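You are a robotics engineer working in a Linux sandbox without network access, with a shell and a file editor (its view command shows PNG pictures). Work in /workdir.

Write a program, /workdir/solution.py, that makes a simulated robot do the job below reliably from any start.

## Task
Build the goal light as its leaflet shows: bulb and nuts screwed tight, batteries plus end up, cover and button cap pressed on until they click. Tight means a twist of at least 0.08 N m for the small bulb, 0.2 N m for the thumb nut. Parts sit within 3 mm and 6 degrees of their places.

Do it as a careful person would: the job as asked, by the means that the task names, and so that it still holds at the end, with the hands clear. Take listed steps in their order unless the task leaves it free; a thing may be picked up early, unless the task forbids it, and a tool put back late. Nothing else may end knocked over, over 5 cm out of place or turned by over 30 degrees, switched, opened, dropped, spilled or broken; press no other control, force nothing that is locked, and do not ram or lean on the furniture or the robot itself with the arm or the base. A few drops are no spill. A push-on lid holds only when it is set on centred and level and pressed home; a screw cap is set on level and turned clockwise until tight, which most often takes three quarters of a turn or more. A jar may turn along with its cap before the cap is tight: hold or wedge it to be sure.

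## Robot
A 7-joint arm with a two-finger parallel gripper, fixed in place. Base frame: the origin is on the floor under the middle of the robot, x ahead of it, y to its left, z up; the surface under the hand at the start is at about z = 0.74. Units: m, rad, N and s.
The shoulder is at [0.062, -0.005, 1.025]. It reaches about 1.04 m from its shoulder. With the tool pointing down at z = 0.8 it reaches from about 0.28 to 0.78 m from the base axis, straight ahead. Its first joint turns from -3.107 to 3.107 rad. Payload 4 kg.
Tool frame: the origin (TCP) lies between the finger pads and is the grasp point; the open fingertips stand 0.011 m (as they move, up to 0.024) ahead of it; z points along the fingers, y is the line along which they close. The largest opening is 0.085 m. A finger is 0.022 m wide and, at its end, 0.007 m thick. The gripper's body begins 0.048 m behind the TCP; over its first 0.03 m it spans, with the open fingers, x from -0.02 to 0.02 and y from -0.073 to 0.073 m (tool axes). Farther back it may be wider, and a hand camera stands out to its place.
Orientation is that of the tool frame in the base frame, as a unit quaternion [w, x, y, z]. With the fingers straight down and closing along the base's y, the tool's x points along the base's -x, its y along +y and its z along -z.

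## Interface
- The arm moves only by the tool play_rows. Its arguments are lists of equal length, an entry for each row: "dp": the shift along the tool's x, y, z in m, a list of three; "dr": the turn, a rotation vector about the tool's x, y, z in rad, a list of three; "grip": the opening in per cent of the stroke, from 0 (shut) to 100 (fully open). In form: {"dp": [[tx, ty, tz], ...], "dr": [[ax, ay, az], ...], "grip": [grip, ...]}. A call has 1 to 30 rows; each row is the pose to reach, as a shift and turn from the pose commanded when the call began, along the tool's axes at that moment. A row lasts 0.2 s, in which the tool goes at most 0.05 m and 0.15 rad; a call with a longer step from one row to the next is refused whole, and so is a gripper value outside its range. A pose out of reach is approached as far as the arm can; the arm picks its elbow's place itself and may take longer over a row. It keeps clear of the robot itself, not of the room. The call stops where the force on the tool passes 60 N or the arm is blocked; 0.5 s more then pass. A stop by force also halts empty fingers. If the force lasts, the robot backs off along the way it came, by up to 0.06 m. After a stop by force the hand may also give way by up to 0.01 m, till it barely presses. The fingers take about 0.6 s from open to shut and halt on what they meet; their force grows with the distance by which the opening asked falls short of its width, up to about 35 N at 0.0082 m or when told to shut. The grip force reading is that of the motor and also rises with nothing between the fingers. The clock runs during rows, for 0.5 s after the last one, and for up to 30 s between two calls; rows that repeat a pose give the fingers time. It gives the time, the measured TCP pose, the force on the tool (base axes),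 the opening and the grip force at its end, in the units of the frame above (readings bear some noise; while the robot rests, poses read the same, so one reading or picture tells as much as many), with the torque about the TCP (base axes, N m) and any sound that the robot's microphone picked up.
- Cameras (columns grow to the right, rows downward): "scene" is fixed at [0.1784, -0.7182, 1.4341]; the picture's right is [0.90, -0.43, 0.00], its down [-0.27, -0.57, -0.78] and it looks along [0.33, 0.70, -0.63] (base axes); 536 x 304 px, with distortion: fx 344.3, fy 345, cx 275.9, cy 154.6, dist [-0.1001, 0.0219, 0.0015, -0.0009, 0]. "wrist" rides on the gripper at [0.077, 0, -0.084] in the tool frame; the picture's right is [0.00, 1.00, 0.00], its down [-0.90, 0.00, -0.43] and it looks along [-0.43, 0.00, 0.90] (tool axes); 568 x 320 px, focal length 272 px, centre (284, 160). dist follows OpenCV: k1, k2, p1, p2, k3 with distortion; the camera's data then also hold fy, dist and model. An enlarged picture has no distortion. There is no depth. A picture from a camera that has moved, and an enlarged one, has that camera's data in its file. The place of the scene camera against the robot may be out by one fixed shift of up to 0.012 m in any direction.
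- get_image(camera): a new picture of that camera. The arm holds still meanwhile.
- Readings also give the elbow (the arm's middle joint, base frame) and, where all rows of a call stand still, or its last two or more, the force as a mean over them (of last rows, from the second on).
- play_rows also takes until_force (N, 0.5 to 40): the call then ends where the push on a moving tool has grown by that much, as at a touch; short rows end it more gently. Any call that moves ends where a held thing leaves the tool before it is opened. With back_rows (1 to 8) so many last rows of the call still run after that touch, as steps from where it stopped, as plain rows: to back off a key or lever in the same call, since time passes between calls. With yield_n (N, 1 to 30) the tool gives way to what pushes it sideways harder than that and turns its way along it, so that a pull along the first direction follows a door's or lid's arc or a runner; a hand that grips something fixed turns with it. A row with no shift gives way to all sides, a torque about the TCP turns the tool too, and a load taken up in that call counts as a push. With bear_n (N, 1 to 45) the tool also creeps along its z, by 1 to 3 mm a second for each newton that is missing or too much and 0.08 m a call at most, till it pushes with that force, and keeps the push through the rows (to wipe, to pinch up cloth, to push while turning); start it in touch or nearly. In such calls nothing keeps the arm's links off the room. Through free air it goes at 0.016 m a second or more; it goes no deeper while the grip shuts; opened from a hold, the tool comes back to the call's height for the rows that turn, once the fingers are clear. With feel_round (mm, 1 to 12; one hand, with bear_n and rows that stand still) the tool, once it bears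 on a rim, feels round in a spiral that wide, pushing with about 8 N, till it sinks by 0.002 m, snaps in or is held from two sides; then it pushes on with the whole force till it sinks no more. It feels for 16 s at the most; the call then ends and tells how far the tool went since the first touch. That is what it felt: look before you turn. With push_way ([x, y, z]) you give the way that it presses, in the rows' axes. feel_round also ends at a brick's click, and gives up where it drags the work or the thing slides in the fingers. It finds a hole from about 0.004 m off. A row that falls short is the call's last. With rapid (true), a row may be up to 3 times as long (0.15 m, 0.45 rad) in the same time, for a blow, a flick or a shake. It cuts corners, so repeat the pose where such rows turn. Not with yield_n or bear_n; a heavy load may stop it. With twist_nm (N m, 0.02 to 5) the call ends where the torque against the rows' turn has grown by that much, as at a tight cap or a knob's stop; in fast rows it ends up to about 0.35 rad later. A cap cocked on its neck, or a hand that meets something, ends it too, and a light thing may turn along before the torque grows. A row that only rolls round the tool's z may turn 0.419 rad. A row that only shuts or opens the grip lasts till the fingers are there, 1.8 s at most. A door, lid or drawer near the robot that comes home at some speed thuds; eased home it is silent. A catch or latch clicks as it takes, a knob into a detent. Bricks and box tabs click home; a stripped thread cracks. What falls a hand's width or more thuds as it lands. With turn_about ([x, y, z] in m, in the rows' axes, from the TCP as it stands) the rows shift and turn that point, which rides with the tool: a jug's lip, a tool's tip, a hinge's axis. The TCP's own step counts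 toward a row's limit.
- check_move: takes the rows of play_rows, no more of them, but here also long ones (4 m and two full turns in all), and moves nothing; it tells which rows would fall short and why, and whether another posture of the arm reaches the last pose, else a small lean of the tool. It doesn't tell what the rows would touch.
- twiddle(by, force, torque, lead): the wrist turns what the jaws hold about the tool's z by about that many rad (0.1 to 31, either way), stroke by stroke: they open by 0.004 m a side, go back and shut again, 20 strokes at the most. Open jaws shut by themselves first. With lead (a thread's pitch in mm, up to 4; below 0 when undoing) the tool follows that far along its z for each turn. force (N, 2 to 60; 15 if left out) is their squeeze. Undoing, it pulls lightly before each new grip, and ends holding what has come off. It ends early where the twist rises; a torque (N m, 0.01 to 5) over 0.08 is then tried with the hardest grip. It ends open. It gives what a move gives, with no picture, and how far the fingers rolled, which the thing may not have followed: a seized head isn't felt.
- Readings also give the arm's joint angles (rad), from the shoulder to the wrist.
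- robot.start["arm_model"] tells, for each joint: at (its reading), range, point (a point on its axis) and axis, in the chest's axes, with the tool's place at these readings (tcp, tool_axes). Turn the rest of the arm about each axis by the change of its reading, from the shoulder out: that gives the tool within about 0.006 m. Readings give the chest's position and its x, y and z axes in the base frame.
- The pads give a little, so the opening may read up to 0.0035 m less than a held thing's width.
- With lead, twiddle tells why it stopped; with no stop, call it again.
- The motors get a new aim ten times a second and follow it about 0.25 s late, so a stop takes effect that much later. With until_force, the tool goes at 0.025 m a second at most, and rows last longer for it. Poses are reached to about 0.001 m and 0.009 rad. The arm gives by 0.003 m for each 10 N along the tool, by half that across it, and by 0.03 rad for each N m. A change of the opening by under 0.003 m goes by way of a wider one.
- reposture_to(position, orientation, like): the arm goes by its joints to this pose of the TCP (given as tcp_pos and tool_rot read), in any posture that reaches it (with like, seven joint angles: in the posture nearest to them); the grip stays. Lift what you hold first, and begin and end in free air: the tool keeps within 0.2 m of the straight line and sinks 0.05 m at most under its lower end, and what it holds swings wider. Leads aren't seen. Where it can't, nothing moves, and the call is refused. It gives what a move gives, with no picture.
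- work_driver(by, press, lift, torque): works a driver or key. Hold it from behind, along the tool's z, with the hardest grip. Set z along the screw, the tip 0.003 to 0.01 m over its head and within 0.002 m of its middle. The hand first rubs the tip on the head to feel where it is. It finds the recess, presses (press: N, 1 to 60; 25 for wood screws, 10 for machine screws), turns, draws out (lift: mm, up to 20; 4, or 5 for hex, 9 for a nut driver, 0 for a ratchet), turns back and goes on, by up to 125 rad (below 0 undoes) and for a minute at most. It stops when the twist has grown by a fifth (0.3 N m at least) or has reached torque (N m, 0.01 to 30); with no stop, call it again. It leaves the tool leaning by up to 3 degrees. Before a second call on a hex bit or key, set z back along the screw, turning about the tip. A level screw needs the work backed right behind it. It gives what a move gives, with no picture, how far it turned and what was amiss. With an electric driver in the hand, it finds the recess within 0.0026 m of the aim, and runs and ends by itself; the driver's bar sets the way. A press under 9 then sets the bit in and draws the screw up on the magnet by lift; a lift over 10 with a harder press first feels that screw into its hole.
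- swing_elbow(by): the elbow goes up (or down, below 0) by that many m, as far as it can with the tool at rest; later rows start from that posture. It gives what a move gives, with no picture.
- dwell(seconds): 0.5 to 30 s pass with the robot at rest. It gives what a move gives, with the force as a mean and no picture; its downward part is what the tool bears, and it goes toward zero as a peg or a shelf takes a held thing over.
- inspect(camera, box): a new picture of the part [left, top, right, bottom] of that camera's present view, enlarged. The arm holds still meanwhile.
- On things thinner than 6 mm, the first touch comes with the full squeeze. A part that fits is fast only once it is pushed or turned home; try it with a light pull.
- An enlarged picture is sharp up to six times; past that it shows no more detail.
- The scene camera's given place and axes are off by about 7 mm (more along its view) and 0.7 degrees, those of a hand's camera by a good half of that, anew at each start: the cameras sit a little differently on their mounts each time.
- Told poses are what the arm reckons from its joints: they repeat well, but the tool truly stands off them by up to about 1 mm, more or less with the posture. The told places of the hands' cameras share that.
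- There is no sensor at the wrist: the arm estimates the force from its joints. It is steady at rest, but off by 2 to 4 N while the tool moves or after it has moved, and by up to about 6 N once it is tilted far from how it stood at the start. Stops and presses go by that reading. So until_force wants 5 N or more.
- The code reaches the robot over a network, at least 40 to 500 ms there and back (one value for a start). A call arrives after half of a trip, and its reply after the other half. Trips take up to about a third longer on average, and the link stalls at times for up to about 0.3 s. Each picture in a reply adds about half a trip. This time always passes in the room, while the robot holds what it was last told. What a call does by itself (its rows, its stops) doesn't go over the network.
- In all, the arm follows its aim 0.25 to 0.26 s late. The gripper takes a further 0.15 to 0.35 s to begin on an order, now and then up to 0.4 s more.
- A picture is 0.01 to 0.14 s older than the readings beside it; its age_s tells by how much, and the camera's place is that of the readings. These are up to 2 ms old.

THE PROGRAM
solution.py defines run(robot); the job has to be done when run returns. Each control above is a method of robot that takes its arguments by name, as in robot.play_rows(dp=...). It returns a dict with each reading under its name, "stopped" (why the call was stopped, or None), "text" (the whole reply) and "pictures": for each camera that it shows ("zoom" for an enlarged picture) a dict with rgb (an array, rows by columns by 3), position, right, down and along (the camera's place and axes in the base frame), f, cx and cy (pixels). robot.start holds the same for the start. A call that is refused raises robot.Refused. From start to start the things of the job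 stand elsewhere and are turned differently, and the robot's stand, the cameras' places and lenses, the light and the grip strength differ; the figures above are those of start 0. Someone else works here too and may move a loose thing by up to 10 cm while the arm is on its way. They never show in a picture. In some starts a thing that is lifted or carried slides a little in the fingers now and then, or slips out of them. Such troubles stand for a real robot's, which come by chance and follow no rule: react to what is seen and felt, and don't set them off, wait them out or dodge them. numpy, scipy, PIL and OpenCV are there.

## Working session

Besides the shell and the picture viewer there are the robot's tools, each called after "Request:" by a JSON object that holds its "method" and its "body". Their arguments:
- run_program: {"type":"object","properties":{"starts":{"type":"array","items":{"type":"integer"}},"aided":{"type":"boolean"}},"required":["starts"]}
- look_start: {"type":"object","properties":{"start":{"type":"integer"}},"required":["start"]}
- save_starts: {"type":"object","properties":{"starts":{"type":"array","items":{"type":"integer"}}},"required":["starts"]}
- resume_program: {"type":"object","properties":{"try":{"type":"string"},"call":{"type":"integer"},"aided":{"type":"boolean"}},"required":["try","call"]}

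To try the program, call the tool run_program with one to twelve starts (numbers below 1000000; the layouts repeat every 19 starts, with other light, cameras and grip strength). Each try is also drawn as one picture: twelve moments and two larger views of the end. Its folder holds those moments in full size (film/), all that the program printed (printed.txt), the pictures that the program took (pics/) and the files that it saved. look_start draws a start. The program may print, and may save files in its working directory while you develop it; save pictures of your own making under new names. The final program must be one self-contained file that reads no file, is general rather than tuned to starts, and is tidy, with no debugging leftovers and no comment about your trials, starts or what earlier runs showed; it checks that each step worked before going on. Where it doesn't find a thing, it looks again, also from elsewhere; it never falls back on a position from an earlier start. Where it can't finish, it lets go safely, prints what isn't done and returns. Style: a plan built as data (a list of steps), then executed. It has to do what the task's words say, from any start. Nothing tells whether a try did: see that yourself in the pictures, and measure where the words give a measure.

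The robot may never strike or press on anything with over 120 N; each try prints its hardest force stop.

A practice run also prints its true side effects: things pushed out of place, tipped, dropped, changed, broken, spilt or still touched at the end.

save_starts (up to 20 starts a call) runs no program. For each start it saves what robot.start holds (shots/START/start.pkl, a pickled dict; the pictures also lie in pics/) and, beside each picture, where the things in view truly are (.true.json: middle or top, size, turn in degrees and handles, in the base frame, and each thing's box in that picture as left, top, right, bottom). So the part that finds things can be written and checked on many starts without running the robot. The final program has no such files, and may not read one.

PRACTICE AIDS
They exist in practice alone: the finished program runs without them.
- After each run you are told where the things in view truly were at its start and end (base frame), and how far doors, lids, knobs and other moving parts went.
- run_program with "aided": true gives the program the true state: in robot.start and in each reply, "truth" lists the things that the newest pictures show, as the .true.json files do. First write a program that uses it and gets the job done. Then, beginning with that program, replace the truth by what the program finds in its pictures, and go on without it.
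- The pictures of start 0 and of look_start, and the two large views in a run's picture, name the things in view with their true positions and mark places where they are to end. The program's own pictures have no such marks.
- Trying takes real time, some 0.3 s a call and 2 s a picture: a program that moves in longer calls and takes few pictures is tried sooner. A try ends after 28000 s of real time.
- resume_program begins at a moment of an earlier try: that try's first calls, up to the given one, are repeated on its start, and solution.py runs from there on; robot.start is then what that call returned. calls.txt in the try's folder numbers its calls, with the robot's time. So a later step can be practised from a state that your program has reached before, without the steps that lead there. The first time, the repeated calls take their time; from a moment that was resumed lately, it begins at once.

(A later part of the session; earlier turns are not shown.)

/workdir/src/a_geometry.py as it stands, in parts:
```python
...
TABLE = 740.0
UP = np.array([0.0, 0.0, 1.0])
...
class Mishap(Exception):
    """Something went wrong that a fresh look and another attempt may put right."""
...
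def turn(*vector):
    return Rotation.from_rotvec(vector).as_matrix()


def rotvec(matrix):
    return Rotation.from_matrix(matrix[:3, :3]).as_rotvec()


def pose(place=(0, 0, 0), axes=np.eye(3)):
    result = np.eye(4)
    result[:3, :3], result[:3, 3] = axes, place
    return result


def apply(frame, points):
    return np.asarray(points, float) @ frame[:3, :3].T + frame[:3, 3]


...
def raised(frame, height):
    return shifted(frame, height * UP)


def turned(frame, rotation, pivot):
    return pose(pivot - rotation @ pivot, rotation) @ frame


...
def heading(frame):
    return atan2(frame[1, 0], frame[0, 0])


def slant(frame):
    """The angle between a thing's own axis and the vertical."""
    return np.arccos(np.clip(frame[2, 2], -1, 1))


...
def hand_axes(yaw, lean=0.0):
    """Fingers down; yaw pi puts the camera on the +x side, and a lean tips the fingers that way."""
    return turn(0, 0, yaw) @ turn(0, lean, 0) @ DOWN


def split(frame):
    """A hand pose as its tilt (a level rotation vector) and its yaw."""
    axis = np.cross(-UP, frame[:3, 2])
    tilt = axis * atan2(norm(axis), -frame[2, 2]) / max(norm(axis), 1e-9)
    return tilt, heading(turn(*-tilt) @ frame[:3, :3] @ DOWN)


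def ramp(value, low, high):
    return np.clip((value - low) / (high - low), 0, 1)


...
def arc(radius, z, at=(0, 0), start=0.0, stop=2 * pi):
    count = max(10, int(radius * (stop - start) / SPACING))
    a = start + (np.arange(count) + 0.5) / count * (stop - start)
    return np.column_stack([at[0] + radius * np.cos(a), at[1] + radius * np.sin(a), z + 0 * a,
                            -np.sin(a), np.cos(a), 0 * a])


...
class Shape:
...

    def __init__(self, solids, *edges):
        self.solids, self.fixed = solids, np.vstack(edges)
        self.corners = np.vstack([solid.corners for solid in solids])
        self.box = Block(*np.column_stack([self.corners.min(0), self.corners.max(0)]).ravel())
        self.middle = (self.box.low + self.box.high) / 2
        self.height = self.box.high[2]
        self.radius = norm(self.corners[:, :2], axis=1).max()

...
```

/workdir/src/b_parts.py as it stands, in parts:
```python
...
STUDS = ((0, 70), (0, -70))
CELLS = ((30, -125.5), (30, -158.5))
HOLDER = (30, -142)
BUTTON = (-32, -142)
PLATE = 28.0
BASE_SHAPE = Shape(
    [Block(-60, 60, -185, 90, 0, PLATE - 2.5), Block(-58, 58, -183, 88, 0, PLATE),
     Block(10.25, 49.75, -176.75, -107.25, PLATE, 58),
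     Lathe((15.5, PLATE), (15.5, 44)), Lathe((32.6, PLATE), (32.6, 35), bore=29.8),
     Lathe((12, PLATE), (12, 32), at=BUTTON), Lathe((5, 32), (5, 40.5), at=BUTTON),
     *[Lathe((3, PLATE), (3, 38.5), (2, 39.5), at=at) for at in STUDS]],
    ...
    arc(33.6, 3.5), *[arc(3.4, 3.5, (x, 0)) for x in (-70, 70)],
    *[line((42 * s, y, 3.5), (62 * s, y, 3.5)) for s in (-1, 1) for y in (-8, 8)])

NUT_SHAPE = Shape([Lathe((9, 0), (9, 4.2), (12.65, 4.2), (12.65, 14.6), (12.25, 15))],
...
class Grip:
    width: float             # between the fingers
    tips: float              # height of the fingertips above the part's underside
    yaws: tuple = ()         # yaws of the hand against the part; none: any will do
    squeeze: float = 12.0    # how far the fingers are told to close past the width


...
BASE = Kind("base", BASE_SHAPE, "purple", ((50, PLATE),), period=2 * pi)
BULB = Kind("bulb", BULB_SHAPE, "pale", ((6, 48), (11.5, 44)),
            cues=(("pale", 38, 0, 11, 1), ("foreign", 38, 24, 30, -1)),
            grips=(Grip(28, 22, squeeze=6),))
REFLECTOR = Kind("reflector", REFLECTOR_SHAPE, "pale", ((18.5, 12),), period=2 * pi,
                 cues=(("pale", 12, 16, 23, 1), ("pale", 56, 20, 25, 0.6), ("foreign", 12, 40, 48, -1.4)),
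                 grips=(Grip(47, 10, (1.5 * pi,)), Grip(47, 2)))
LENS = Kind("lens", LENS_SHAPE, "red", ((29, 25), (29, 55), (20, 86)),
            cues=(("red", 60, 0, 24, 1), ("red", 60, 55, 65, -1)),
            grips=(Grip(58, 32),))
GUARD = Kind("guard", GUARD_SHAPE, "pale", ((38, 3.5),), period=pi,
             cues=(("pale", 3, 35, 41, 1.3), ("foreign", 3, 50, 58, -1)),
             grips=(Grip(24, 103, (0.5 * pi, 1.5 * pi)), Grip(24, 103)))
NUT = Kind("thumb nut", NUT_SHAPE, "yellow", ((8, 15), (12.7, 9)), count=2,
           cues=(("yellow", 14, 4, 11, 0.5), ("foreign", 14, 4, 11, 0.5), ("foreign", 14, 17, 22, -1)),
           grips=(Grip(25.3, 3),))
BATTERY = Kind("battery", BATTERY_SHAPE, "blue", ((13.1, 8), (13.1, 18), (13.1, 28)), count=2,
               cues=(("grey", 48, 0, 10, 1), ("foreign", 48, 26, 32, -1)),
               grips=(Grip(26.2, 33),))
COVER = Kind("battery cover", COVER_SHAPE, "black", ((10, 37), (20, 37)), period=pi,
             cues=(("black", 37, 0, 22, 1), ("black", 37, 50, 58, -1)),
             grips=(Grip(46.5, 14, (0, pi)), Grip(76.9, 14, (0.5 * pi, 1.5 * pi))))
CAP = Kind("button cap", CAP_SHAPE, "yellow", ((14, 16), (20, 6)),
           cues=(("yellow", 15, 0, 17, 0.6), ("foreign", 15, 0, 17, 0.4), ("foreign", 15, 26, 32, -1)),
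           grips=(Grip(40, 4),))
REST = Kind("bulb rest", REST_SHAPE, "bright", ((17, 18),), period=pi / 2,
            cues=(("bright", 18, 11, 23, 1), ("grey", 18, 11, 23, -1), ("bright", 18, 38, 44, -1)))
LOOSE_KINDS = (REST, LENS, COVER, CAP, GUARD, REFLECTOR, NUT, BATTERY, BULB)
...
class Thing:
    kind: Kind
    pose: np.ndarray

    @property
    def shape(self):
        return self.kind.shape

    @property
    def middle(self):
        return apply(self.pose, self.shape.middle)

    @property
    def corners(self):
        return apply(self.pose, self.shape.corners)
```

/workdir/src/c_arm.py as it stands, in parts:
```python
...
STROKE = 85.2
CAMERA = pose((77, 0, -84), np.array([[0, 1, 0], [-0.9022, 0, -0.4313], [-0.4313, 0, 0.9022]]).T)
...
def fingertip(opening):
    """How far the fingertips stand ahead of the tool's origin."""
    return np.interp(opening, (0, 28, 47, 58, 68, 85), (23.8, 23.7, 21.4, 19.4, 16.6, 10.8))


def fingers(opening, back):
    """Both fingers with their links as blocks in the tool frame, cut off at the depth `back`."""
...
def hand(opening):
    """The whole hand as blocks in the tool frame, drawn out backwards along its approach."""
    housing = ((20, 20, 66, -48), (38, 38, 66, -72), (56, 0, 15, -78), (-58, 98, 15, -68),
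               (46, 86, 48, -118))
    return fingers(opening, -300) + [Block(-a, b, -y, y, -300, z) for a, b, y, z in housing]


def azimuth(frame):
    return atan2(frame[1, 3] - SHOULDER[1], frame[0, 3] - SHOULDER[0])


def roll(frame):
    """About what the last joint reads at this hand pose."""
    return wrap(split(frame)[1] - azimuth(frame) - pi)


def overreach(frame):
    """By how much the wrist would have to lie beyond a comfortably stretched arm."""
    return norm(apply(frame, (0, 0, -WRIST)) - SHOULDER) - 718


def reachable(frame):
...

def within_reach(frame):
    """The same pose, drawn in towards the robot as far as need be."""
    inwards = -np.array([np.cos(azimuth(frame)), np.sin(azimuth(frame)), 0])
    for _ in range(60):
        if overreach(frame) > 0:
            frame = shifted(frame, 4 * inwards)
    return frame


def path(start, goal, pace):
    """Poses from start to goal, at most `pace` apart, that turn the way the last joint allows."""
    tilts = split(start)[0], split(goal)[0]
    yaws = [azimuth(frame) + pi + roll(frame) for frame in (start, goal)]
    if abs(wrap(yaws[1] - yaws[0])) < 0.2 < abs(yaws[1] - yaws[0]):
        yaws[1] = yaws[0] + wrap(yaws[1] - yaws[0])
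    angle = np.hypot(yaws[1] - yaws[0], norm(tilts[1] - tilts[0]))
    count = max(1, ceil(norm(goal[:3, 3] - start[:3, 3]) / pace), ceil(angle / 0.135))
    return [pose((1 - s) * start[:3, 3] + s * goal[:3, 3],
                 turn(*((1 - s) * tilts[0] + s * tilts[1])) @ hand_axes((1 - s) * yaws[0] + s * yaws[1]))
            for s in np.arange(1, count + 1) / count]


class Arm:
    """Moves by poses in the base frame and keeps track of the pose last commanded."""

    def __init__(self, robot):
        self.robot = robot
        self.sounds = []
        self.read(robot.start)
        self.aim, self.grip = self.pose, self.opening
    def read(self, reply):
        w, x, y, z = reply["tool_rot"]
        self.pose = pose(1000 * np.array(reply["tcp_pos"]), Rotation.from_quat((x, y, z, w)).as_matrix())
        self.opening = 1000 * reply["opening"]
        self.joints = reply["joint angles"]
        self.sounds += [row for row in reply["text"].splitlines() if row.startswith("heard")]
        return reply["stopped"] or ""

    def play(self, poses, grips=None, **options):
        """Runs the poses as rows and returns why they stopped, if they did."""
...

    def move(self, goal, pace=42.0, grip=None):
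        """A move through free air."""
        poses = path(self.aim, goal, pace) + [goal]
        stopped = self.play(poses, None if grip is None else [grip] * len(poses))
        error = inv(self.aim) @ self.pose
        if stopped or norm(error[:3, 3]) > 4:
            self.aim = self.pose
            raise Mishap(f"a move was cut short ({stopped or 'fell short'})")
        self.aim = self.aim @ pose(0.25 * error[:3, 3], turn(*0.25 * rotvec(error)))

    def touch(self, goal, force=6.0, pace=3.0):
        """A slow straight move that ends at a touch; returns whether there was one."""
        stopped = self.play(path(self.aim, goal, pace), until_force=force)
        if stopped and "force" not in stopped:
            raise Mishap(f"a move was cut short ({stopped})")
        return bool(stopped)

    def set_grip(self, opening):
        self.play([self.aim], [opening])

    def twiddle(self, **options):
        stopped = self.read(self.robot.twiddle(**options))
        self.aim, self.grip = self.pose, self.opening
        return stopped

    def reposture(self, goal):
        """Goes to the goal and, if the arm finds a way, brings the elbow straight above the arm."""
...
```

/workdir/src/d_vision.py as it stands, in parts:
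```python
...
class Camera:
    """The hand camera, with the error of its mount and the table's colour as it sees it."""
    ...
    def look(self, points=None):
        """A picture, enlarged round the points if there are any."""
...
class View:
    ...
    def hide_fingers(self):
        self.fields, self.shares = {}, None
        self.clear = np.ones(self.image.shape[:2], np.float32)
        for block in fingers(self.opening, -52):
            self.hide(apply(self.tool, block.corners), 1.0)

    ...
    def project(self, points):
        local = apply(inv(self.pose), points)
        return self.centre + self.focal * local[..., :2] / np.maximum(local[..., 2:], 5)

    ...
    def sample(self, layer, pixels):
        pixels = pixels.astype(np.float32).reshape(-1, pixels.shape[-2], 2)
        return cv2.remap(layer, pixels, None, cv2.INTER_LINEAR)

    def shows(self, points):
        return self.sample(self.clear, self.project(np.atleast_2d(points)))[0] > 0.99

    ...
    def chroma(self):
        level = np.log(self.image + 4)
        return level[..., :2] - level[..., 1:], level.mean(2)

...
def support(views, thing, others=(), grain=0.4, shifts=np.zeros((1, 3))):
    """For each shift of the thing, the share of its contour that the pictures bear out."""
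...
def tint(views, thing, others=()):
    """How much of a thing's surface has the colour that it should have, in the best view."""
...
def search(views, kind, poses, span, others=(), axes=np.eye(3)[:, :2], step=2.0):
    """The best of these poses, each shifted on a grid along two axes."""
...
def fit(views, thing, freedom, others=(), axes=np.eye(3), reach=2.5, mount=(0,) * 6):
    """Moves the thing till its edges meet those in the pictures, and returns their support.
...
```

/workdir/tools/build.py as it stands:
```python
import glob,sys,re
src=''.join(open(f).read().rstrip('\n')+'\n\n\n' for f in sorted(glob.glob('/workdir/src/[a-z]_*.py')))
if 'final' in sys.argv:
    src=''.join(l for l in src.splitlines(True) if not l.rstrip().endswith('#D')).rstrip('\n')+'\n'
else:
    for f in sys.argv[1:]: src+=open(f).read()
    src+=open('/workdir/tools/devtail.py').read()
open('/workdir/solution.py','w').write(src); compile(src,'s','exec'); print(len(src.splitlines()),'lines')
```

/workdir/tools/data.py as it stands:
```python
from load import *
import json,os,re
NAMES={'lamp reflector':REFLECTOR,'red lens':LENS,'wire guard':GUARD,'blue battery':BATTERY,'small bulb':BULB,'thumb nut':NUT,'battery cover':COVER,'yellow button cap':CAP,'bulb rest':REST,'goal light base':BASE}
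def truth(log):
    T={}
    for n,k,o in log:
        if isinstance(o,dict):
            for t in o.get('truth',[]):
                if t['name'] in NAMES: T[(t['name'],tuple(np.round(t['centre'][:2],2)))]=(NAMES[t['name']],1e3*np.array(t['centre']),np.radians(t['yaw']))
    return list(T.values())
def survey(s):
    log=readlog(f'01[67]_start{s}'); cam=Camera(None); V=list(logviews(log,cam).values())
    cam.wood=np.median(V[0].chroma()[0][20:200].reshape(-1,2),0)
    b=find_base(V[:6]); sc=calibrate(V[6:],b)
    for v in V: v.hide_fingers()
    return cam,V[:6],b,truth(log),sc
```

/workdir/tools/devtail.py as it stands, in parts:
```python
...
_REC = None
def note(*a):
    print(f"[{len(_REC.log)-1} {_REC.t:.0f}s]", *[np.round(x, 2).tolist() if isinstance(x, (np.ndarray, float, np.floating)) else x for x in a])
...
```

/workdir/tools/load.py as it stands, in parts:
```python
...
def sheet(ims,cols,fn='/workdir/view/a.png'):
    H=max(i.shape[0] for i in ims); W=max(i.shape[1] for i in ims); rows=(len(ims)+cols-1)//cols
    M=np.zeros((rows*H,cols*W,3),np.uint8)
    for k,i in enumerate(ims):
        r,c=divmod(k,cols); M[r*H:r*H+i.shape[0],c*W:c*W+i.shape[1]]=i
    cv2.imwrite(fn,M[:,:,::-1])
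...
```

View /workdir/view/a.png

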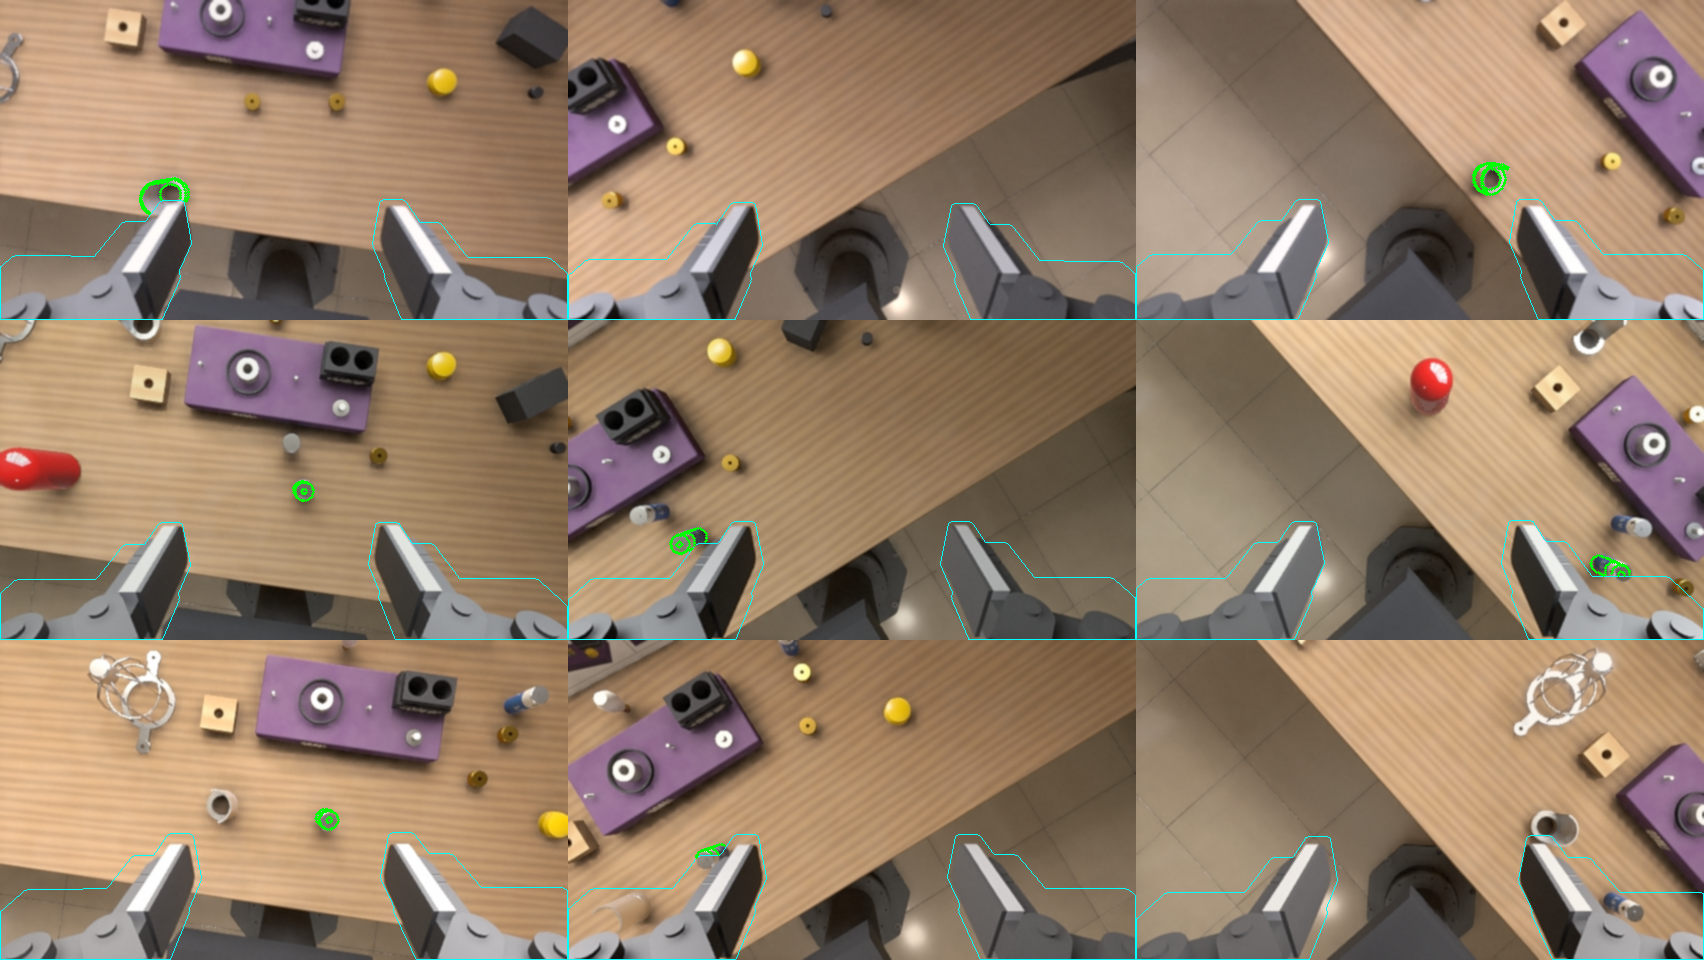

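```bash
cd /workdir; python3 - <<'E'
s=open('src/a_geometry.py').read()
s=s.replace('''    def __init__(self, solids, *edges):
        self.solids, self.fixed = solids, np.vstack(edges)
        self.corners = np.vstack([solid.corners for solid in solids])
''','''    def __init__(self, solids, *edges, wires=()):
        self.solids, self.fixed = solids, np.vstack(edges)
        self.corners = np.vstack([solid.corners for solid in solids])
        self.hull = np.vstack([self.corners[::2], *[edge[:, :3] for edge in (*edges, *wires)]])
''')
open('src/a_geometry.py','w').write(s)

s=open('src/b_parts.py').read()
s=s.replace('''for s in (-1, 1) for y in (-8, 8)])
''','''for s in (-1, 1) for y in (-8, 8)],
    wires=(arc(39, 35), arc(39, 68), arc(28, 90)))
''')
s=s.replace('''    yaws: tuple = ()         # yaws of the hand against the part; none: any will do
''','''    yaw: float = 0.0         # of the hand against the part
''')
s=s.replace("grips=(Grip(47, 10, (1.5 * pi,)), Grip(47, 2)))","grips=(Grip(47, 10, 1.5 * pi), *[Grip(47, 2, k * pi / 4) for k in range(8)]))")
s=s.replace("grips=(Grip(24, 103, (0.5 * pi, 1.5 * pi)), Grip(24, 103)))","grips=(Grip(24, 103, pi / 2), *[Grip(24, 103, k * pi / 4) for k in (0, 1, 3)]))")
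s=s.replace("grips=(Grip(46.5, 14, (0, pi)), Grip(76.9, 14, (0.5 * pi, 1.5 * pi))))","grips=(Grip(46.5, 14), Grip(76.9, 14, pi / 2)))")
s=s.replace('''    @property
    def corners(self):
        return apply(self.pose, self.shape.corners)
''','''    @property
    def corners(self):
        return apply(self.pose, self.shape.corners)

    def distance(self, points):
        return self.shape.box.distance(apply(inv(self.pose), points))

    def carried(self, frame):
        return Thing(self.kind, frame @ self.pose)
''')
open('src/b_parts.py','w').write(s)

s=open('src/c_arm.py').read()
i=s.index("def within_reach"); j=s.index("def path(")
s=s[:i]+'''def within_reach(frame):
    """The same pose, with the fingers tipped away from the robot as far as need be."""
    tip = turn(0.015 * np.sin(azimuth(frame)), -0.015 * np.cos(azimuth(frame)), 0)
    for _ in range(60):
        if overreach(frame) > 0:
            frame = turned(frame, tip, frame[:3, 3])
    return frame


def backed(frame, height):
    """The pose drawn back along the fingers till it is this much higher."""
    return frame @ pose((0, 0, height / frame[2, 2]))


def clearance(frames, opening, points, load=None):
    """How near the hand and its load come to the points, at any of these poses."""
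    least, blocks = 40.0, hand(opening)
    for frame in frames:
        local = apply(inv(frame), points[norm(points[:, :2] - frame[:2, 3], axis=1) < 230])
        least = min(body.distance(local).min(initial=least) for body in blocks + [load] * bool(load))
    return least


def lowest(frame, blocks):
    """How far the lowest corner of these blocks of the hand is above the table."""
    return min(apply(frame, block.corners)[:, 2].min() for block in blocks) - TABLE


'''+s[j:]
i=s.index("    def move(self"); j=s.index("    def touch(self")
s=s[:i]+'''    def move(self, *goals, pace=42.0, grip=None):
        """A move through free air, with a short halt at each goal."""
        poses = [self.aim]
        for goal in goals:
            poses += path(poses[-1], goal, pace) + [goal]
        stopped = self.play(poses[1:], None if grip is None else [grip] * (len(poses) - 1))
        error = inv(self.aim) @ self.pose
        if stopped or norm(error[:3, 3]) > 4:
            self.aim = self.pose
            raise Mishap(f"a move was cut short ({stopped or 'fell short'})")
        self.aim = self.aim @ pose(0.4 * error[:3, 3], turn(*0.4 * rotvec(error)))

    def settle(self, goal, point):
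        """Moves again and again till this point of the tool is right over its place."""
        for _ in range(4):
            self.move(goal, pace=15)
            if norm((apply(goal, point) - apply(self.pose, point))[:2]) < 0.3:
                return

'''+s[j:]
s=s.replace("def touch(self, goal, force=6.0, pace=3.0):","def touch(self, goal, force=6.0, pace=1.5):")
s=s.replace("self.play(path(self.aim, goal, pace), until_force=force)","self.play(path(self.aim, goal, pace), until_force=force)")
open('src/c_arm.py','w').write(s)
E
cat > src/e_bench.py <<'E'
# ---------------------------------------------------------------- the table

CELL = 3.0
GRID = np.stack(np.meshgrid(np.arange(270, 1020, CELL), np.arange(-660, 840, CELL), indexing="ij"), -1)
ON_TABLE = (4, 4, 0, 0, 0, 0.1)


def level(height):
    return np.dstack([GRID, np.full(GRID.shape[:2], TABLE + height)])


def layers(views, colour, height):
    """For each view, the colour of the grid's cells at this height and whether it shows them."""
    pixels = [view.project(level(height)) for view in views]
    return (np.array([view.sample(view.colour(colour), p) for view, p in zip(views, pixels)]),
            np.array([view.sample(view.clear, p) > 0.99 for view, p in zip(views, pixels)]))


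def chart(views, colour, height):
    shares, shown = layers(views, colour, height)
    return ((shares * shown).sum(0) / np.maximum(shown.sum(0), 1)).astype(np.float32)


def opened(mask):
    return cv2.morphologyEx(mask.astype(np.uint8), cv2.MORPH_OPEN, np.ones((3, 3)))


def find_base(views, fitted):
    """The base, from the largest purple patch and then from its edges."""
    purple = opened(chart(views, BASE.colour, PLATE) > 0.4)
    patches = cv2.findContours(purple, cv2.RETR_EXTERNAL, cv2.CHAIN_APPROX_NONE)[0]
    if patches:
        columns, rows = max(patches, key=cv2.contourArea)[:, 0].T
        corners = cv2.boxPoints(cv2.minAreaRect(GRID[rows, columns].astype(np.float32)))
        x, y = min(corners[1] - corners[0], corners[2] - corners[1], key=norm)
        middle = BASE_SHAPE.middle * (1, 1, 0)
        poses = [pose((*corners.mean(0), TABLE), turn(0, 0, atan2(y, x) + half + off)) @ pose(-middle)
                 for half in (0, pi) for off in (-0.06, -0.03, 0, 0.03, 0.06)]
        base = search(views, BASE, poses, 24, step=3)
        if fit(views, base, ON_TABLE, [part.carried(base.pose) for part in fitted], reach=4) > 0.25:
            return base
    raise Mishap("the base is not to be seen")


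def calibrate(views, base):
    """Corrects the camera's mount and the base's place from views of the base from three sides."""
    places = np.hstack([search([view], BASE, [base.pose], 22).pose[:2, 3] for view in views])
    rows = np.vstack([np.hstack([np.eye(2), -view.tool[:2, :2]]) for view in views])
    x, y, forward, sideways = np.linalg.lstsq(rows, places, rcond=None)[0]
    base.pose[:2, 3] = x, y
    views[0].camera.mount = views[0].camera.mount @ pose(CAMERA[:3, :3].T @ (forward, sideways, 0))
    return [fit(views, base, (10, 10, 0, 0, 0, 0.05), reach=reach, mount=(4, 4, 4, 0.01, 0.01, 0.01))
            for reach in (6, 4, 2.5)][-1]


def likelihood(views, kind):
    """For each cell, how much the colours round it are those of this kind standing there."""
    total = 0
    for colour, height, inner, outer, weight in kind.cues:
        ticks = np.arange(-(outer // CELL), outer // CELL + 1) * CELL
        distance = np.hypot(ticks, ticks[:, None])
        ring = ((distance >= inner) & (distance <= outer)).astype(np.float32)
        total = total + weight * cv2.filter2D(chart(views, colour, height), -1, ring / ring.sum())
    return total


def peaks(values, count):
    """The places and values of the highest local maxima."""
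    tops = np.argwhere((values >= cv2.dilate(values, np.ones((9, 9)))) & (values > 0.1))
    best = sorted(map(tuple, tops), key=lambda cell: -values[cell])[:count]
    return [(GRID[cell], values[cell]) for cell in best]


def standing(kind, place):
    """The poses in which a thing of this kind may stand at this place."""
    return [pose((*place, TABLE), turn(0, 0, angle)) for angle in np.arange(0, kind.period or 0.1, 0.13)]


def measure(views, thing, others, span=6):
    """Corrects the place of a thing that rests where it does; returns its edges' support."""
    thing.pose = search(views, thing.kind, [thing.pose], span, others, step=1.5).pose
    turning = 0.1 * bool(thing.kind.period or slant(thing.pose) > 0.5)
    return fit(views, thing, (4, 4, 0, 0, 0, turning), others, reach=3)


class Bench:
    """What is known of the things on the table."""

    def __init__(self):
        self.base = None
        self.fitted = []         # parts on the base, in its frame
        self.loose = []
        self.mistaken = []       # things that a closer look did not bear out
        self.clutter = np.empty((0, 3))
        self.area = None         # the part of the table that the kit was spread over

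    @property
    def parts(self):
        return [part.carried(self.base.pose) for part in self.fitted]

    def things(self, but=None):
        return [thing for thing in (self.base, *self.parts, *self.loose) if thing and thing is not but]

    def obstacles(self, but=None):
        return np.vstack([self.clutter] + [apply(thing.pose, thing.shape.hull) for thing in self.things(but)])

    def recognise(self, views):
        """Finds the loose things of the kit, and charts whatever else stands on the table."""
        self.loose, candidates = [], []
        vacant = cv2.blur(chart(views, "foreign", 10), (51, 51)) < 0.7
        vacant &= self.base.distance(level(10)) > 8
        for kind in LOOSE_KINDS:
            if self.missing(kind):
                for place, cue in peaks(likelihood(views, kind) * vacant, kind.count + 5):
                    near = [view for view in views if view.shows((*place, TABLE + 10))[0]]
                    thing = search(near, kind, standing(kind, place), 12, self.things(), step=3)
                    candidates.append((self.merit(near, thing) + 0.2 * cue, thing))
                    if candidates[-1][0] > 1.1:
                        vacant &= thing.distance(level(10)) > 3
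        self.accept(candidates)
        self.chart_clutter(views)
        if self.area is None:
            self.area = cv2.convexHull(np.float32([thing.middle[:2] for thing in self.things()]))

    def missing(self, kind):
        return kind.count - sum(thing.kind is kind for thing in self.fitted + self.loose)

    def merit(self, views, thing):
        edges = measure(views, thing, self.things(), span=0)
        doubts = sum(wrong.kind is thing.kind and norm(wrong.middle - thing.middle) < 15
                     for wrong in self.mistaken)
        remote = ramp(norm(thing.middle - self.base.middle), 420, 600)
        return edges + 0.4 * tint(views, thing, self.things()) - 0.25 * doubts - 0.2 * remote

    def accept(self, candidates):
        for merit, thing in sorted(candidates, key=lambda candidate: -candidate[0]):
            alone = all(other.distance(thing.middle) > 3 for other in self.loose)
            if merit > 0.6 and alone and self.missing(thing.kind):
                self.loose.append(thing)
                note("   found", thing.kind.name, thing.pose[:2, 3].round(), round(merit, 2))  #D

    def chart_clutter(self, views):
        """Carves out the space through which some view sees the table; the rest may be filled."""
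        filled = (chart(views, "foreign", 10) > 0.6) & (norm(GRID, axis=2) > 350)
        for thing in self.things():
            filled &= thing.distance(level(10)) > 12
        filled, tops = opened(filled) > 0, level(0)
        for height in range(10, 280, 20):
            shares, shown = layers(views, "foreign", height)
            filled &= opened(filled & ~(shown & (shares < 0.3)).any(0)) > 0
            tops[filled, 2] = TABLE + height + 15
        tops = tops[::3, ::3].reshape(-1, 3)
        self.clutter = tops[tops[:, 2] > TABLE]

    def unchanged(self, view):
        """Whether all the loose things that the picture ought to show are still in their places."""
        nudges = 2.0 * np.array(list(product((-1, 0, 1), (-1, 0, 1), (0,))))
        return all(support([view], thing, self.things(thing), 1.0, nudges).max() > 0.2
                   for thing in self.loose if view.shows(thing.corners).all())
E
cat > src/f_grasps.py <<'E'
# ---------------------------------------------------------------- ways to take hold

PINCH = 8.0    # how far behind the fingertips the hand's axis crosses the part's


@dataclass
class Grasp:
    grip: Grip
    spin: float      # the turn about the part's own axis, which leaves it looking the same
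    lean: float      # of the hand against the part, about the closing line
    opening: float

    def poses(self, thing):
        """The pose of the hand, and of the part in it."""
        part = thing.pose @ pose(axes=turn(0, 0, self.spin))
        width = self.grip.width
        frame = (part @ pose((0, 0, self.grip.tips + PINCH), hand_axes(self.grip.yaw, self.lean))
                 @ pose((0, 0, PINCH - fingertip(width))))
        frame = backed(frame, max(0, 2 - lowest(frame, fingers(width, -50))))
        return frame, inv(frame) @ part


def grasps(thing, points, grips, leans):
    """The ways of taking the thing that the arm reaches and that touch nothing else, best first."""
    ranked = []
    for grip, lean, spin in product(grips, leans, np.arange(0, 2 * pi - 0.01, thing.kind.period or pi / 12)):
        frame = Grasp(grip, spin, lean, 0).poses(thing)[0]
        tilt = norm(split(frame)[0])
        if abs(frame[2, 1]) > 0.15 or tilt > 0.95 or not reachable(frame):
            continue
        if overreach(raised(frame, 25)) > 0 or lowest(frame, hand(grip.width)[6:]) < 8:
            continue
        for spare in (18, 9):
            opening = min(grip.width + spare, STROKE)
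            room = min(clearance([frame], opening, points), 14)
            cost = 6 * tilt + 0.7 * abs(roll(frame)) + 2 * (opening - grip.width < 12)
            ranked.append((room - cost, room, Grasp(grip, spin, lean, opening)))
    return [(room, grasp) for _, room, grasp in sorted(ranked, key=lambda entry: -entry[0])]


def seat_grasp(thing, points):
    """The best grasp from which the part can go straight onto its seat, if there is a good one."""
    return next((grasp for room, grasp in grasps(thing, points, thing.kind.grips[:1], (0,)) if room > 3), None)


def carrying_grasp(thing, points):
    """The best of all grasps from which the part can be stood upright."""
    options = grasps(thing, points, thing.kind.grips, np.arange(-0.9, 0.91, 0.1))
    if not options or options[0][0] < -2:
        raise Mishap(f"there is no way to take hold of the {thing.kind.name}")
    return options[0][1]


def free_spot(bench, load, opening, near):
    """A pose in which the hand can stand its load upright on the table, to be taken again well."""
    points = bench.obstacles()
    places = [place for place in GRID[::6, ::6].reshape(-1, 2)
              if 400 < norm(place) < 690 and cv2.pointPolygonTest(bench.area, tuple(place), True) > -10
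              and bench.base.distance(np.array([*place, TABLE + 10])) > 30]
    room = {tuple(place): norm(points[:, :2] - place, axis=1).min() for place in places}
    wanted = load.shape.radius + 50
    for place in sorted(room, key=lambda p: norm(near - p) / 10 - min(room[p], wanted))[:60]:
        parts = [Thing(load.kind, pose((*place, TABLE), turn(0, 0, a))) for a in np.arange(0, 2 * pi, pi / 8)]
        for part in sorted(parts, key=lambda part: abs(roll(part.pose @ inv(load.pose)))):
            frame = part.pose @ inv(load.pose)
            if (reachable(frame) and reachable(backed(frame, 60))
                    and clearance([frame], opening, points, load) > 12 and seat_grasp(part, points)):
                return frame
    raise Mishap("there is no free spot on the table")
E
cat > src/g_builder.py <<'E'
# ---------------------------------------------------------------- the work

STATIONS = ((510, 100, 0.12), (510, -180, 0.12), (720, -160, 0.44),
            (720, 110, 0.44), (720, 380, 0.44), (510, 380, 0.12))
HOME = pose((520, 60, 1050), hand_axes(pi))
NUDGES = ((0, 0), (0, 0), (1, 0), (-1, 0), (0, 1), (0, -1), (2, 0), (-2, 0), (3, 0), (-3, 0))


@dataclass(frozen=True)
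class Screw:
    pitch: float
    swing: float     # the hand turns this far to either side, which keeps it clear of other parts
    strokes: int     # quick strokes with a light grip before the tightening
    torque: float


@dataclass(frozen=True)
class Step:
    """Heights are those of the part's underside above the table."""
    name: str
    kind: Kind
    at: tuple
    heading: float
    looks: tuple     # heights at which the part is lined up by eye
    rim: float       # where it lands if it misses
    entry: float     # how far it goes in by itself
    home: float
    screw: Screw = None
    click: bool = False

    def seat(self, height):
        swing = self.screw.swing if self.screw else 0
        return pose((*self.at, height), turn(0, 0, self.heading + swing))


class Builder:
    def __init__(self, robot):
        self.arm = Arm(robot)
        self.camera = Camera(self.arm)
        self.bench = Bench()
        self.load = None         # the part in the hand, in the tool frame
        self.surveys = 0
        self.calibrated = False

    @property
    def held(self):
        return self.load.carried(self.arm.pose)

    # ------------------------------------------------------------ getting about

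    def travel(self, goal, opening=None):
        """Up, across and down again, just high enough to clear what stands in the way."""
        start, points = self.arm.aim, self.bench.obstacles()
        widest = max(self.arm.opening, opening or 0)
        for height in np.arange(max(start[2, 3], goal[2, 3]), 1125, 12):
            leave = within_reach(raised(start, height - start[2, 3]))
            arrive = within_reach(backed(goal, height - goal[2, 3]))
            way = [leave] + path(leave, arrive, 20)
            bodies = hand(widest) + [self.load] * bool(self.load)
            if min(lowest(leave, bodies), lowest(arrive, bodies)) > 25:
                if all(clearance([frame], widest, points, self.load) > 14 for frame in way):
                    break
        if self.load or opening is not None:
            self.arm.move(leave, pace=25)
            self.arm.move(arrive, goal, grip=opening)
        else:
            self.arm.move(leave, arrive, goal)
        note("   travel", round(height), "joint3", self.arm.joints[2], "joint7", self.arm.joints[6]) if height > 1000 or abs(self.arm.joints[2]) > 0.8 else 0  #D

    # ------------------------------------------------------------ looking

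    def survey(self):
        """Looks over the whole table, each time from somewhat different places."""
        shift = (0, 0) if self.surveys == 0 else 35 * np.array([np.cos(2.4 * self.surveys) - 0.5,
                                                                np.sin(2.4 * self.surveys)])
        self.surveys += 1
        views = []
        for x, y, lean in STATIONS:
            axes = hand_axes(pi, lean)
            station = within_reach(pose((*np.add((x, y), shift), TABLE + 430) - axes @ CAMERA[:3, 3], axes))
            if views:
                self.arm.move(station)
            else:
                self.travel(station, opening=0)
            views.append(self.camera.look())
        if self.camera.wood is None:
            self.camera.wood = np.median([view.chroma()[0][20:180] for view in views], (0, 1, 2))
        self.bench.base = find_base(views, self.bench.fitted)
        if not self.calibrated:
            self.calibrate()
            for view in views:
                view.hide_fingers()
        self.bench.recognise(views)

    def calibrate(self):
        base, views = self.bench.base, []
        for yaw, high in ((1, 1), (0.5, 1), (0.5, 0), (1, 0), (1.5, 0), (1.5, 1)):
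            self.arm.move(base.pose @ pose((0, -60 * high, 94 + 140 * high), hand_axes(yaw * pi)), grip=STROKE)
            views.append(self.camera.look(base.corners if high else apply(base.pose, arc(55, PLATE)[:, :3])))
        self.calibrated = calibrate(views, base) > 0.7
        note("   calibrated", self.calibrated, base.pose[:2, 3], self.camera.mount[:3, 3])  #D
        if not self.calibrated:
            self.camera.mount = np.eye(4)
            self.arm.move(raised(self.arm.aim, 70))
            raise Mishap("the views of the base do not agree")

    def confirm(self, thing):
        """Takes a close look at a loose thing, which corrects its place."""
        view, others = self.camera.look(thing.corners), self.bench.things(thing)
        edges = measure([view], thing, others, span=9)
        note("   confirm", thing.kind.name, thing.pose[:2, 3], edges, tint([view], thing, others))  #D
        if edges < 0.45:
            self.bench.mistaken.append(thing)
            self.bench.loose.remove(thing)
            raise Mishap(f"no {thing.kind.name} is where one was expected")

    def watch_base(self, step, points, others):
        """A picture of the seat and these points, which corrects the place of the base."""
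        base = self.bench.base
        around = apply(base.pose, arc(42, PLATE, step.at)[:, :3])
        view = self.camera.look(np.vstack([points, around]))
        before = base.pose  #D
        base.pose = search([view], BASE, [base.pose], 4.5, self.bench.parts + others, step=1.5).pose
        edges = fit([view], base, (3, 3, 0, 0, 0, 0.01), self.bench.parts + others)
        note("   base", edges, (base.pose @ step.seat(0) - before @ step.seat(0))[:2, 3], 1e3 * heading(base.pose))  #D
        if edges < 0.3:
            base.pose = before  #D
            raise Mishap("the base is not where it was")
        return view

    # ------------------------------------------------------------ taking and putting down

    def fetch(self, kind):
        """Takes a part so that it can go onto its seat, by way of a free spot if need be."""
        for _ in range(4):
            if not any(thing.kind is kind for thing in self.bench.loose):
                self.survey()
            choice = [thing for thing in self.bench.loose if thing.kind is kind]
            if not choice:
                raise Mishap(f"no {kind.name} is to be seen")
            thing = min(choice, key=lambda thing: norm(thing.middle - self.bench.base.middle))
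            points = self.bench.obstacles(thing)
            grasp = seat_grasp(thing, points)
            self.take(thing, grasp or carrying_grasp(thing, points))
            if grasp:
                return
            self.put_down()
        raise Mishap(f"the {kind.name} could not be stood within easy reach")

    def take(self, thing, grasp):
        def approach(height):
            frame = grasp.poses(thing)[0]
            return within_reach(backed(frame, height - lowest(frame, fingers(grasp.opening, -50))))

        top = thing.corners[:, 2].max() - TABLE
        note("  take", thing.kind.name, "lean", grasp.lean, "roll", roll(grasp.poses(thing)[0]), "open", grasp.opening, "room", clearance([grasp.poses(thing)[0]], grasp.opening, self.bench.obstacles(thing)))  #D
        self.travel(approach(max(150, top + 50)), grasp.opening)
        self.confirm(thing)
        if not self.bench.unchanged(self.camera.look()):
            raise Mishap("something has been moved")
        self.arm.move(approach(top + 14))
        self.confirm(thing)
        frame = grasp.poses(thing)[0]
        self.arm.move(approach(top + 5))
        if self.arm.touch(frame, force=9, pace=5):
            raise Mishap(f"the fingers met something on their way to the {thing.kind.name}")
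        self.arm.set_grip(grasp.grip.width - grasp.grip.squeeze)
        note("   closed", self.arm.opening, (self.arm.pose - frame)[:3, 3])  #D
        if not -5 < self.arm.opening - grasp.grip.width < 2:
            self.arm.set_grip(grasp.opening)
            raise Mishap(f"the fingers did not close on the {thing.kind.name}")
        self.bench.loose.remove(thing)
        self.load = Thing(thing.kind, inv(self.arm.pose) @ frame @ grasp.poses(thing)[1])
        self.load.pose[1, 3] = 0
        self.watch_load(self.camera.look(self.held.corners))

    def watch_load(self, view):
        """Corrects the pose of the part in the hand from a picture of it."""
        part, axes, others = self.held, self.arm.pose[:3, :3], self.bench.things()
        free = Thing(part.kind, part.pose)  #D
        edges = fit([view], part, (1.5, 0.4, 0.2, 0.005, 0.005, 0.01), others, axes)
        free = search([view], part.kind, [turned(part.pose, turn(*axes[:, 1] * a), self.arm.pose[:3, 3]) for a in (-.2, -.1, 0, .1, .2)], 9, others, axes[:, ::2], 1.5)  #D
        e2 = fit([view], free, (4, 0.4, 4, 0.005, 0.1, 0.01), others, axes)  #D
        rel = lambda t: (axes.T @ (t.pose - self.held.pose)[:3, 3], 1e3 * axes.T @ rotvec(t.pose @ inv(self.held.pose)))  #D
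        note("   load", edges, *rel(part), "| free", e2, *rel(free), "op", self.arm.opening)  #D
        if edges < 0.3:
            raise Mishap(f"the {part.kind.name} is not in the fingers as it should be")
        self.load.pose = inv(self.arm.pose) @ part.pose

    def let_go(self, spare=9.0):
        part, self.load = self.held, None
        self.arm.set_grip(self.arm.opening + spare + 2)
        return part

    def put_down(self):
        """Stands the part in the hand on a free spot of the table."""
        frame = free_spot(self.bench, self.load, self.arm.opening + 12, self.arm.pose[:2, 3])
        self.travel(raised(frame, 12))
        self.arm.touch(raised(frame, -8), force=5)
        part = self.let_go()
        note("  put down", part.pose[:3, 3], slant(part.pose))  #D
        self.bench.loose.append(Thing(part.kind, pose((*part.pose[:2, 3], TABLE), turn(0, 0, heading(part.pose)))))

    # ------------------------------------------------------------ fitting

    def over_seat(self, step, height, nudge=(0, 0)):
        """The hand pose that holds the part at this height over its seat."""
        return self.bench.base.pose @ step.seat(height) @ inv(self.load.pose) @ pose((*nudge, 0))

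    def line_up(self, step, height, nudge=(0, 0)):
        self.watch_load(self.watch_base(step, self.held.corners, [self.held]))
        self.arm.settle(self.over_seat(step, height, nudge), self.load.pose[:3, 3])

    def insert(self, step):
        """Brings the part over its seat and lowers it till it is in."""
        self.travel(self.over_seat(step, step.looks[0]))
        for height in step.looks[1:]:
            self.line_up(step, height)
        for nudge in NUDGES:
            self.line_up(step, step.rim + 2.5, nudge)
            height = np.inf
            while self.held.pose[2, 3] - TABLE < height - 0.4:
                height = self.held.pose[2, 3] - TABLE
                touched = self.arm.touch(raised(self.arm.aim, step.entry - 1.5 - height), force=7)
                note("   down", touched, self.held.pose[2, 3] - TABLE, (self.held.pose - self.bench.base.pose @ step.seat(0))[:2, 3], self.arm.sounds)  #D
                if self.held.pose[2, 3] - TABLE < step.entry + 1.5:
                    return
            self.arm.move(raised(self.arm.aim, step.looks[-1] - height), pace=10)
        raise Mishap(f"the {step.kind.name} does not go in")

    def screw(self, step):
        """Runs the part down its thread in quick strokes, then tightens it."""
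        arm, screw, grip = self.arm, step.screw, step.kind.grips[0]
        axis, sweep = self.held.pose[:3, 3], 2 * screw.swing
        arm.move(turned(arm.aim, turn(0, 0, -sweep), axis))
        self.let_go(spare=7)
        height = (step.entry + step.home) / 2 + grip.tips + fingertip(grip.width)
        start = pose((*axis[:2], TABLE + height), self.bench.base.pose[:3, :3] @ hand_axes(step.heading + screw.swing))
        arm.move(start)
        wide, light = arm.grip, grip.width - 3.0
        angles = np.linspace(0, sweep, ceil(sweep / 0.4) + 1)
        rows = [(angle, light) for angle in angles] + [(angle, wide) for angle in angles[::-1]]
        batch = 30 // len(rows)
        for done in range(1, screw.strokes, batch):
            strokes = rows * min(batch, screw.strokes - done)
            stopped = arm.play([arm.aim @ pose(axes=turn(0, 0, angle)) for angle, _ in strokes],
                               [opening for _, opening in strokes])
            if stopped:
                raise Mishap(f"the turning was cut short ({stopped})")
        start = raised(start, (step.home - step.entry) / 2 + 0.5)
        for _ in range(12):
            arm.move(start, grip=wide)
            stopped = arm.twiddle(by=sweep - 0.08, force=15, torque=screw.torque, lead=screw.pitch)
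            note("   twiddle", stopped, arm.sounds, arm.opening)  #D
            if "twist" in stopped:
                return
        raise Mishap(f"the {step.kind.name} does not come tight")

    def click(self, step):
        """Presses the part home, with the fingertips on its top if the grip is not enough."""
        arm = self.arm
        if not arm.sounds:
            arm.touch(raised(arm.aim, TABLE + step.home - 7 - self.held.pose[2, 3]), force=16, pace=0.8)
            note("   pressed", self.held.pose[2, 3] - TABLE, arm.sounds)  #D
        part = self.let_go()
        for force in (25, 40):
            if not arm.sounds:
                top = part.pose[:3, 3] + UP * (part.shape.height + fingertip(0))
                above = pose(top + 8 * UP, arm.aim[:3, :3])
                arm.move(above)
                arm.set_grip(0)
                arm.touch(raised(above, -32), force=force, pace=1.0)
                note("   pressed on top", arm.pose[2, 3] - fingertip(0) - part.shape.height - TABLE, arm.sounds)  #D
        if not arm.sounds:
            raise Mishap(f"the {step.kind.name} does not click")

    def check(self, step):
        """Looks whether the part sits in its place."""
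        seat = Thing(step.kind, step.seat(step.home))
        part = seat.carried(self.bench.base.pose)
        top = part.corners[:, 2].max()
        self.arm.move(within_reach(raised(self.arm.aim, max(10, top + 45 - self.arm.aim[2, 3]))), pace=25)
        view = self.watch_base(step, part.corners, [part])
        wanted = seat.carried(self.bench.base.pose)
        others = self.bench.things()
        part = search([view], step.kind, [raised(wanted.pose, lift) for lift in np.arange(0, step.rim - step.home + 2, 1.5)],
                      0, others, step=1.5)
        edges = fit([view], part, (0.6, 0.6, 3, 0.03, 0.03, 0.08 * bool(step.kind.period)), others)
        off = inv(wanted.pose) @ part.pose
        note("   check", edges, off[:3, 3], 1e3 * rotvec(off))  #D
        if edges < 0.35 or norm(off[:3, 3]) > 2.5 or norm(rotvec(off)) > 0.085:
            raise Mishap(f"the {step.kind.name} does not sit in its place")
        self.bench.fitted.append(seat)

    def install(self, step):
        self.fetch(step.kind)
        self.arm.sounds.clear()
        self.insert(step)
        if step.screw:
            self.screw(step)
        elif step.click:
            self.click(step)
        else:
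            self.let_go()
        self.check(step)
E
cat > src/h_plan.py <<'E'
# ---------------------------------------------------------------- the plan

BULB_THREAD = Screw(pitch=3, swing=1.2, strokes=6, torque=0.14)
NUT_THREAD = Screw(pitch=1, swing=0.49, strokes=40, torque=0.33)
PLAN = [
    Step("screw in the bulb", BULB, (0, 0), pi, (70, 52), rim=44, entry=37, home=28, screw=BULB_THREAD),
    Step("set the reflector", REFLECTOR, (0, 0), -pi / 2, (90, 52), rim=44, entry=28, home=28),
    Step("set the lens", LENS, (0, 0), pi, (98, 44), rim=35, entry=28, home=28),
    Step("set the guard", GUARD, (0, 0), pi / 2, (134, 48), rim=39.5, entry=28, home=28),
    Step("screw on the first nut", NUT, STUDS[0], 1.5 * pi, (72, 49), rim=39.5, entry=38, home=31.5, screw=NUT_THREAD),
    Step("screw on the second nut", NUT, STUDS[1], 0.5 * pi, (72, 49), rim=39.5, entry=38, home=31.5, screw=NUT_THREAD),
    Step("put in the first battery", BATTERY, CELLS[0], pi / 2, (85, 66), rim=58, entry=30, home=30),
    Step("put in the second battery", BATTERY, CELLS[1], pi / 2, (95, 66), rim=58, entry=30, home=30),
    Step("press on the cover", COVER, HOLDER, pi / 2, (94, 66), rim=58, entry=50, home=46, click=True),
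    Step("press on the button cap", CAP, BUTTON, pi, (70, 50), rim=40.5, entry=36, home=32.5, click=True),
]


def run(robot):
    builder = Builder(robot)
    builder.arm.reposture(HOME)
    builder.survey()
    for step in PLAN:
        note("==", step.name)  #D
        checkpoint(builder, step)  #D
        builder.install(step)
    builder.travel(HOME)
E
cat >> tools/devtail.py <<'E'
def _state(b):
    T = lambda ts: [(t.kind.name, t.pose) for t in ts]
    be = b.bench
    return dict(call=len(_REC.log) - 1, aim=b.arm.aim, grip=b.arm.grip, mount=b.camera.mount, wood=b.camera.wood, base=be.base.pose,
                fitted=T(be.fitted), loose=T(be.loose), clutter=be.clutter, area=be.area)
def checkpoint(b, step):
    _REC.log[0][1][step.name] = _pickle.loads(_pickle.dumps(_state(b)))
E
python3 tools/build.py; cat > /tmp/t.py <<'E'
import sys; sys.path.insert(0,'/workdir/tools')
from data import *
import time, load
load.note=lambda *a:None
ims=[]
for s in range(19,38):
    cam,V,b,T,sc=survey(s); t0=time.time()
    be=Bench(); be.base=b; be.recognise(V); t1=time.time()-t0
    msg=[]
    for t in be.loose:
        d=min(norm(x[1][:2]-t.pose[:2,3]) for x in T if x[0] is t.kind)
        if d>6: msg.append(f'WRONG {t.kind.name}')
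        if t.kind is REST: continue
        pts=be.obstacles(t); g=seat_grasp(t,pts)
        if g is None:
            try:
                g=carrying_grasp(t,pts); fr,ld=g.poses(t); be.loose=[o for o in be.loose if o is not t]
                sp=free_spot(be,Thing(t.kind,ld),g.opening,fr[:2,3]); be.loose=be.loose+[t]
                msg.append(f'{t.kind.name} lean {g.lean:.1f} roll {roll(fr):.1f} room {clearance([fr],g.opening,pts):.0f} -> {(sp@ld)[:2,3].round()}')
            except Mishap as e: msg.append(str(e))
        else:
            r=clearance([g.poses(t)[0]],g.opening,pts)
            if r<10: msg.append(f'{t.kind.name} room {r:.0f}')
    print(s,len(be.loose),len(be.clutter),round(t1,1),round(time.time()-t0,1),msg)
    if s in (19,25,32,36):
        im=np.zeros((*GRID.shape[:2],3),np.uint8)
        for p in be.obstacles():
            i,j=np.rint((p[:2]-GRID[0,0])/CELL).astype(int); h=(p[2]-TABLE)/290
            cv2.circle(im,(int(j),int(i)),1,cv2.applyColorMap(np.uint8([[min(255,255*h)]]),cv2.COLORMAP_JET)[0,0][::-1].tolist(),-1)
        ims.append(cv2.resize(im[::-1,::-1],None,fx=1.5,fy=1.5))
sheet(ims,2)
E
python3 /tmp/t.py
```

```text
1319 linesTraceback (most recent call last):
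  File "/tmp/t.py", line 7, in <module>
    cam,V,b,T,sc=survey(s); t0=time.time()
                 ~~~~~~^^^
  File "/workdir/tools/data.py", line 14, in survey
    b=find_base(V[:6]); sc=calibrate(V[6:],b)
TypeError: find_base() missing 1 required positional argument: 'fitted'
```

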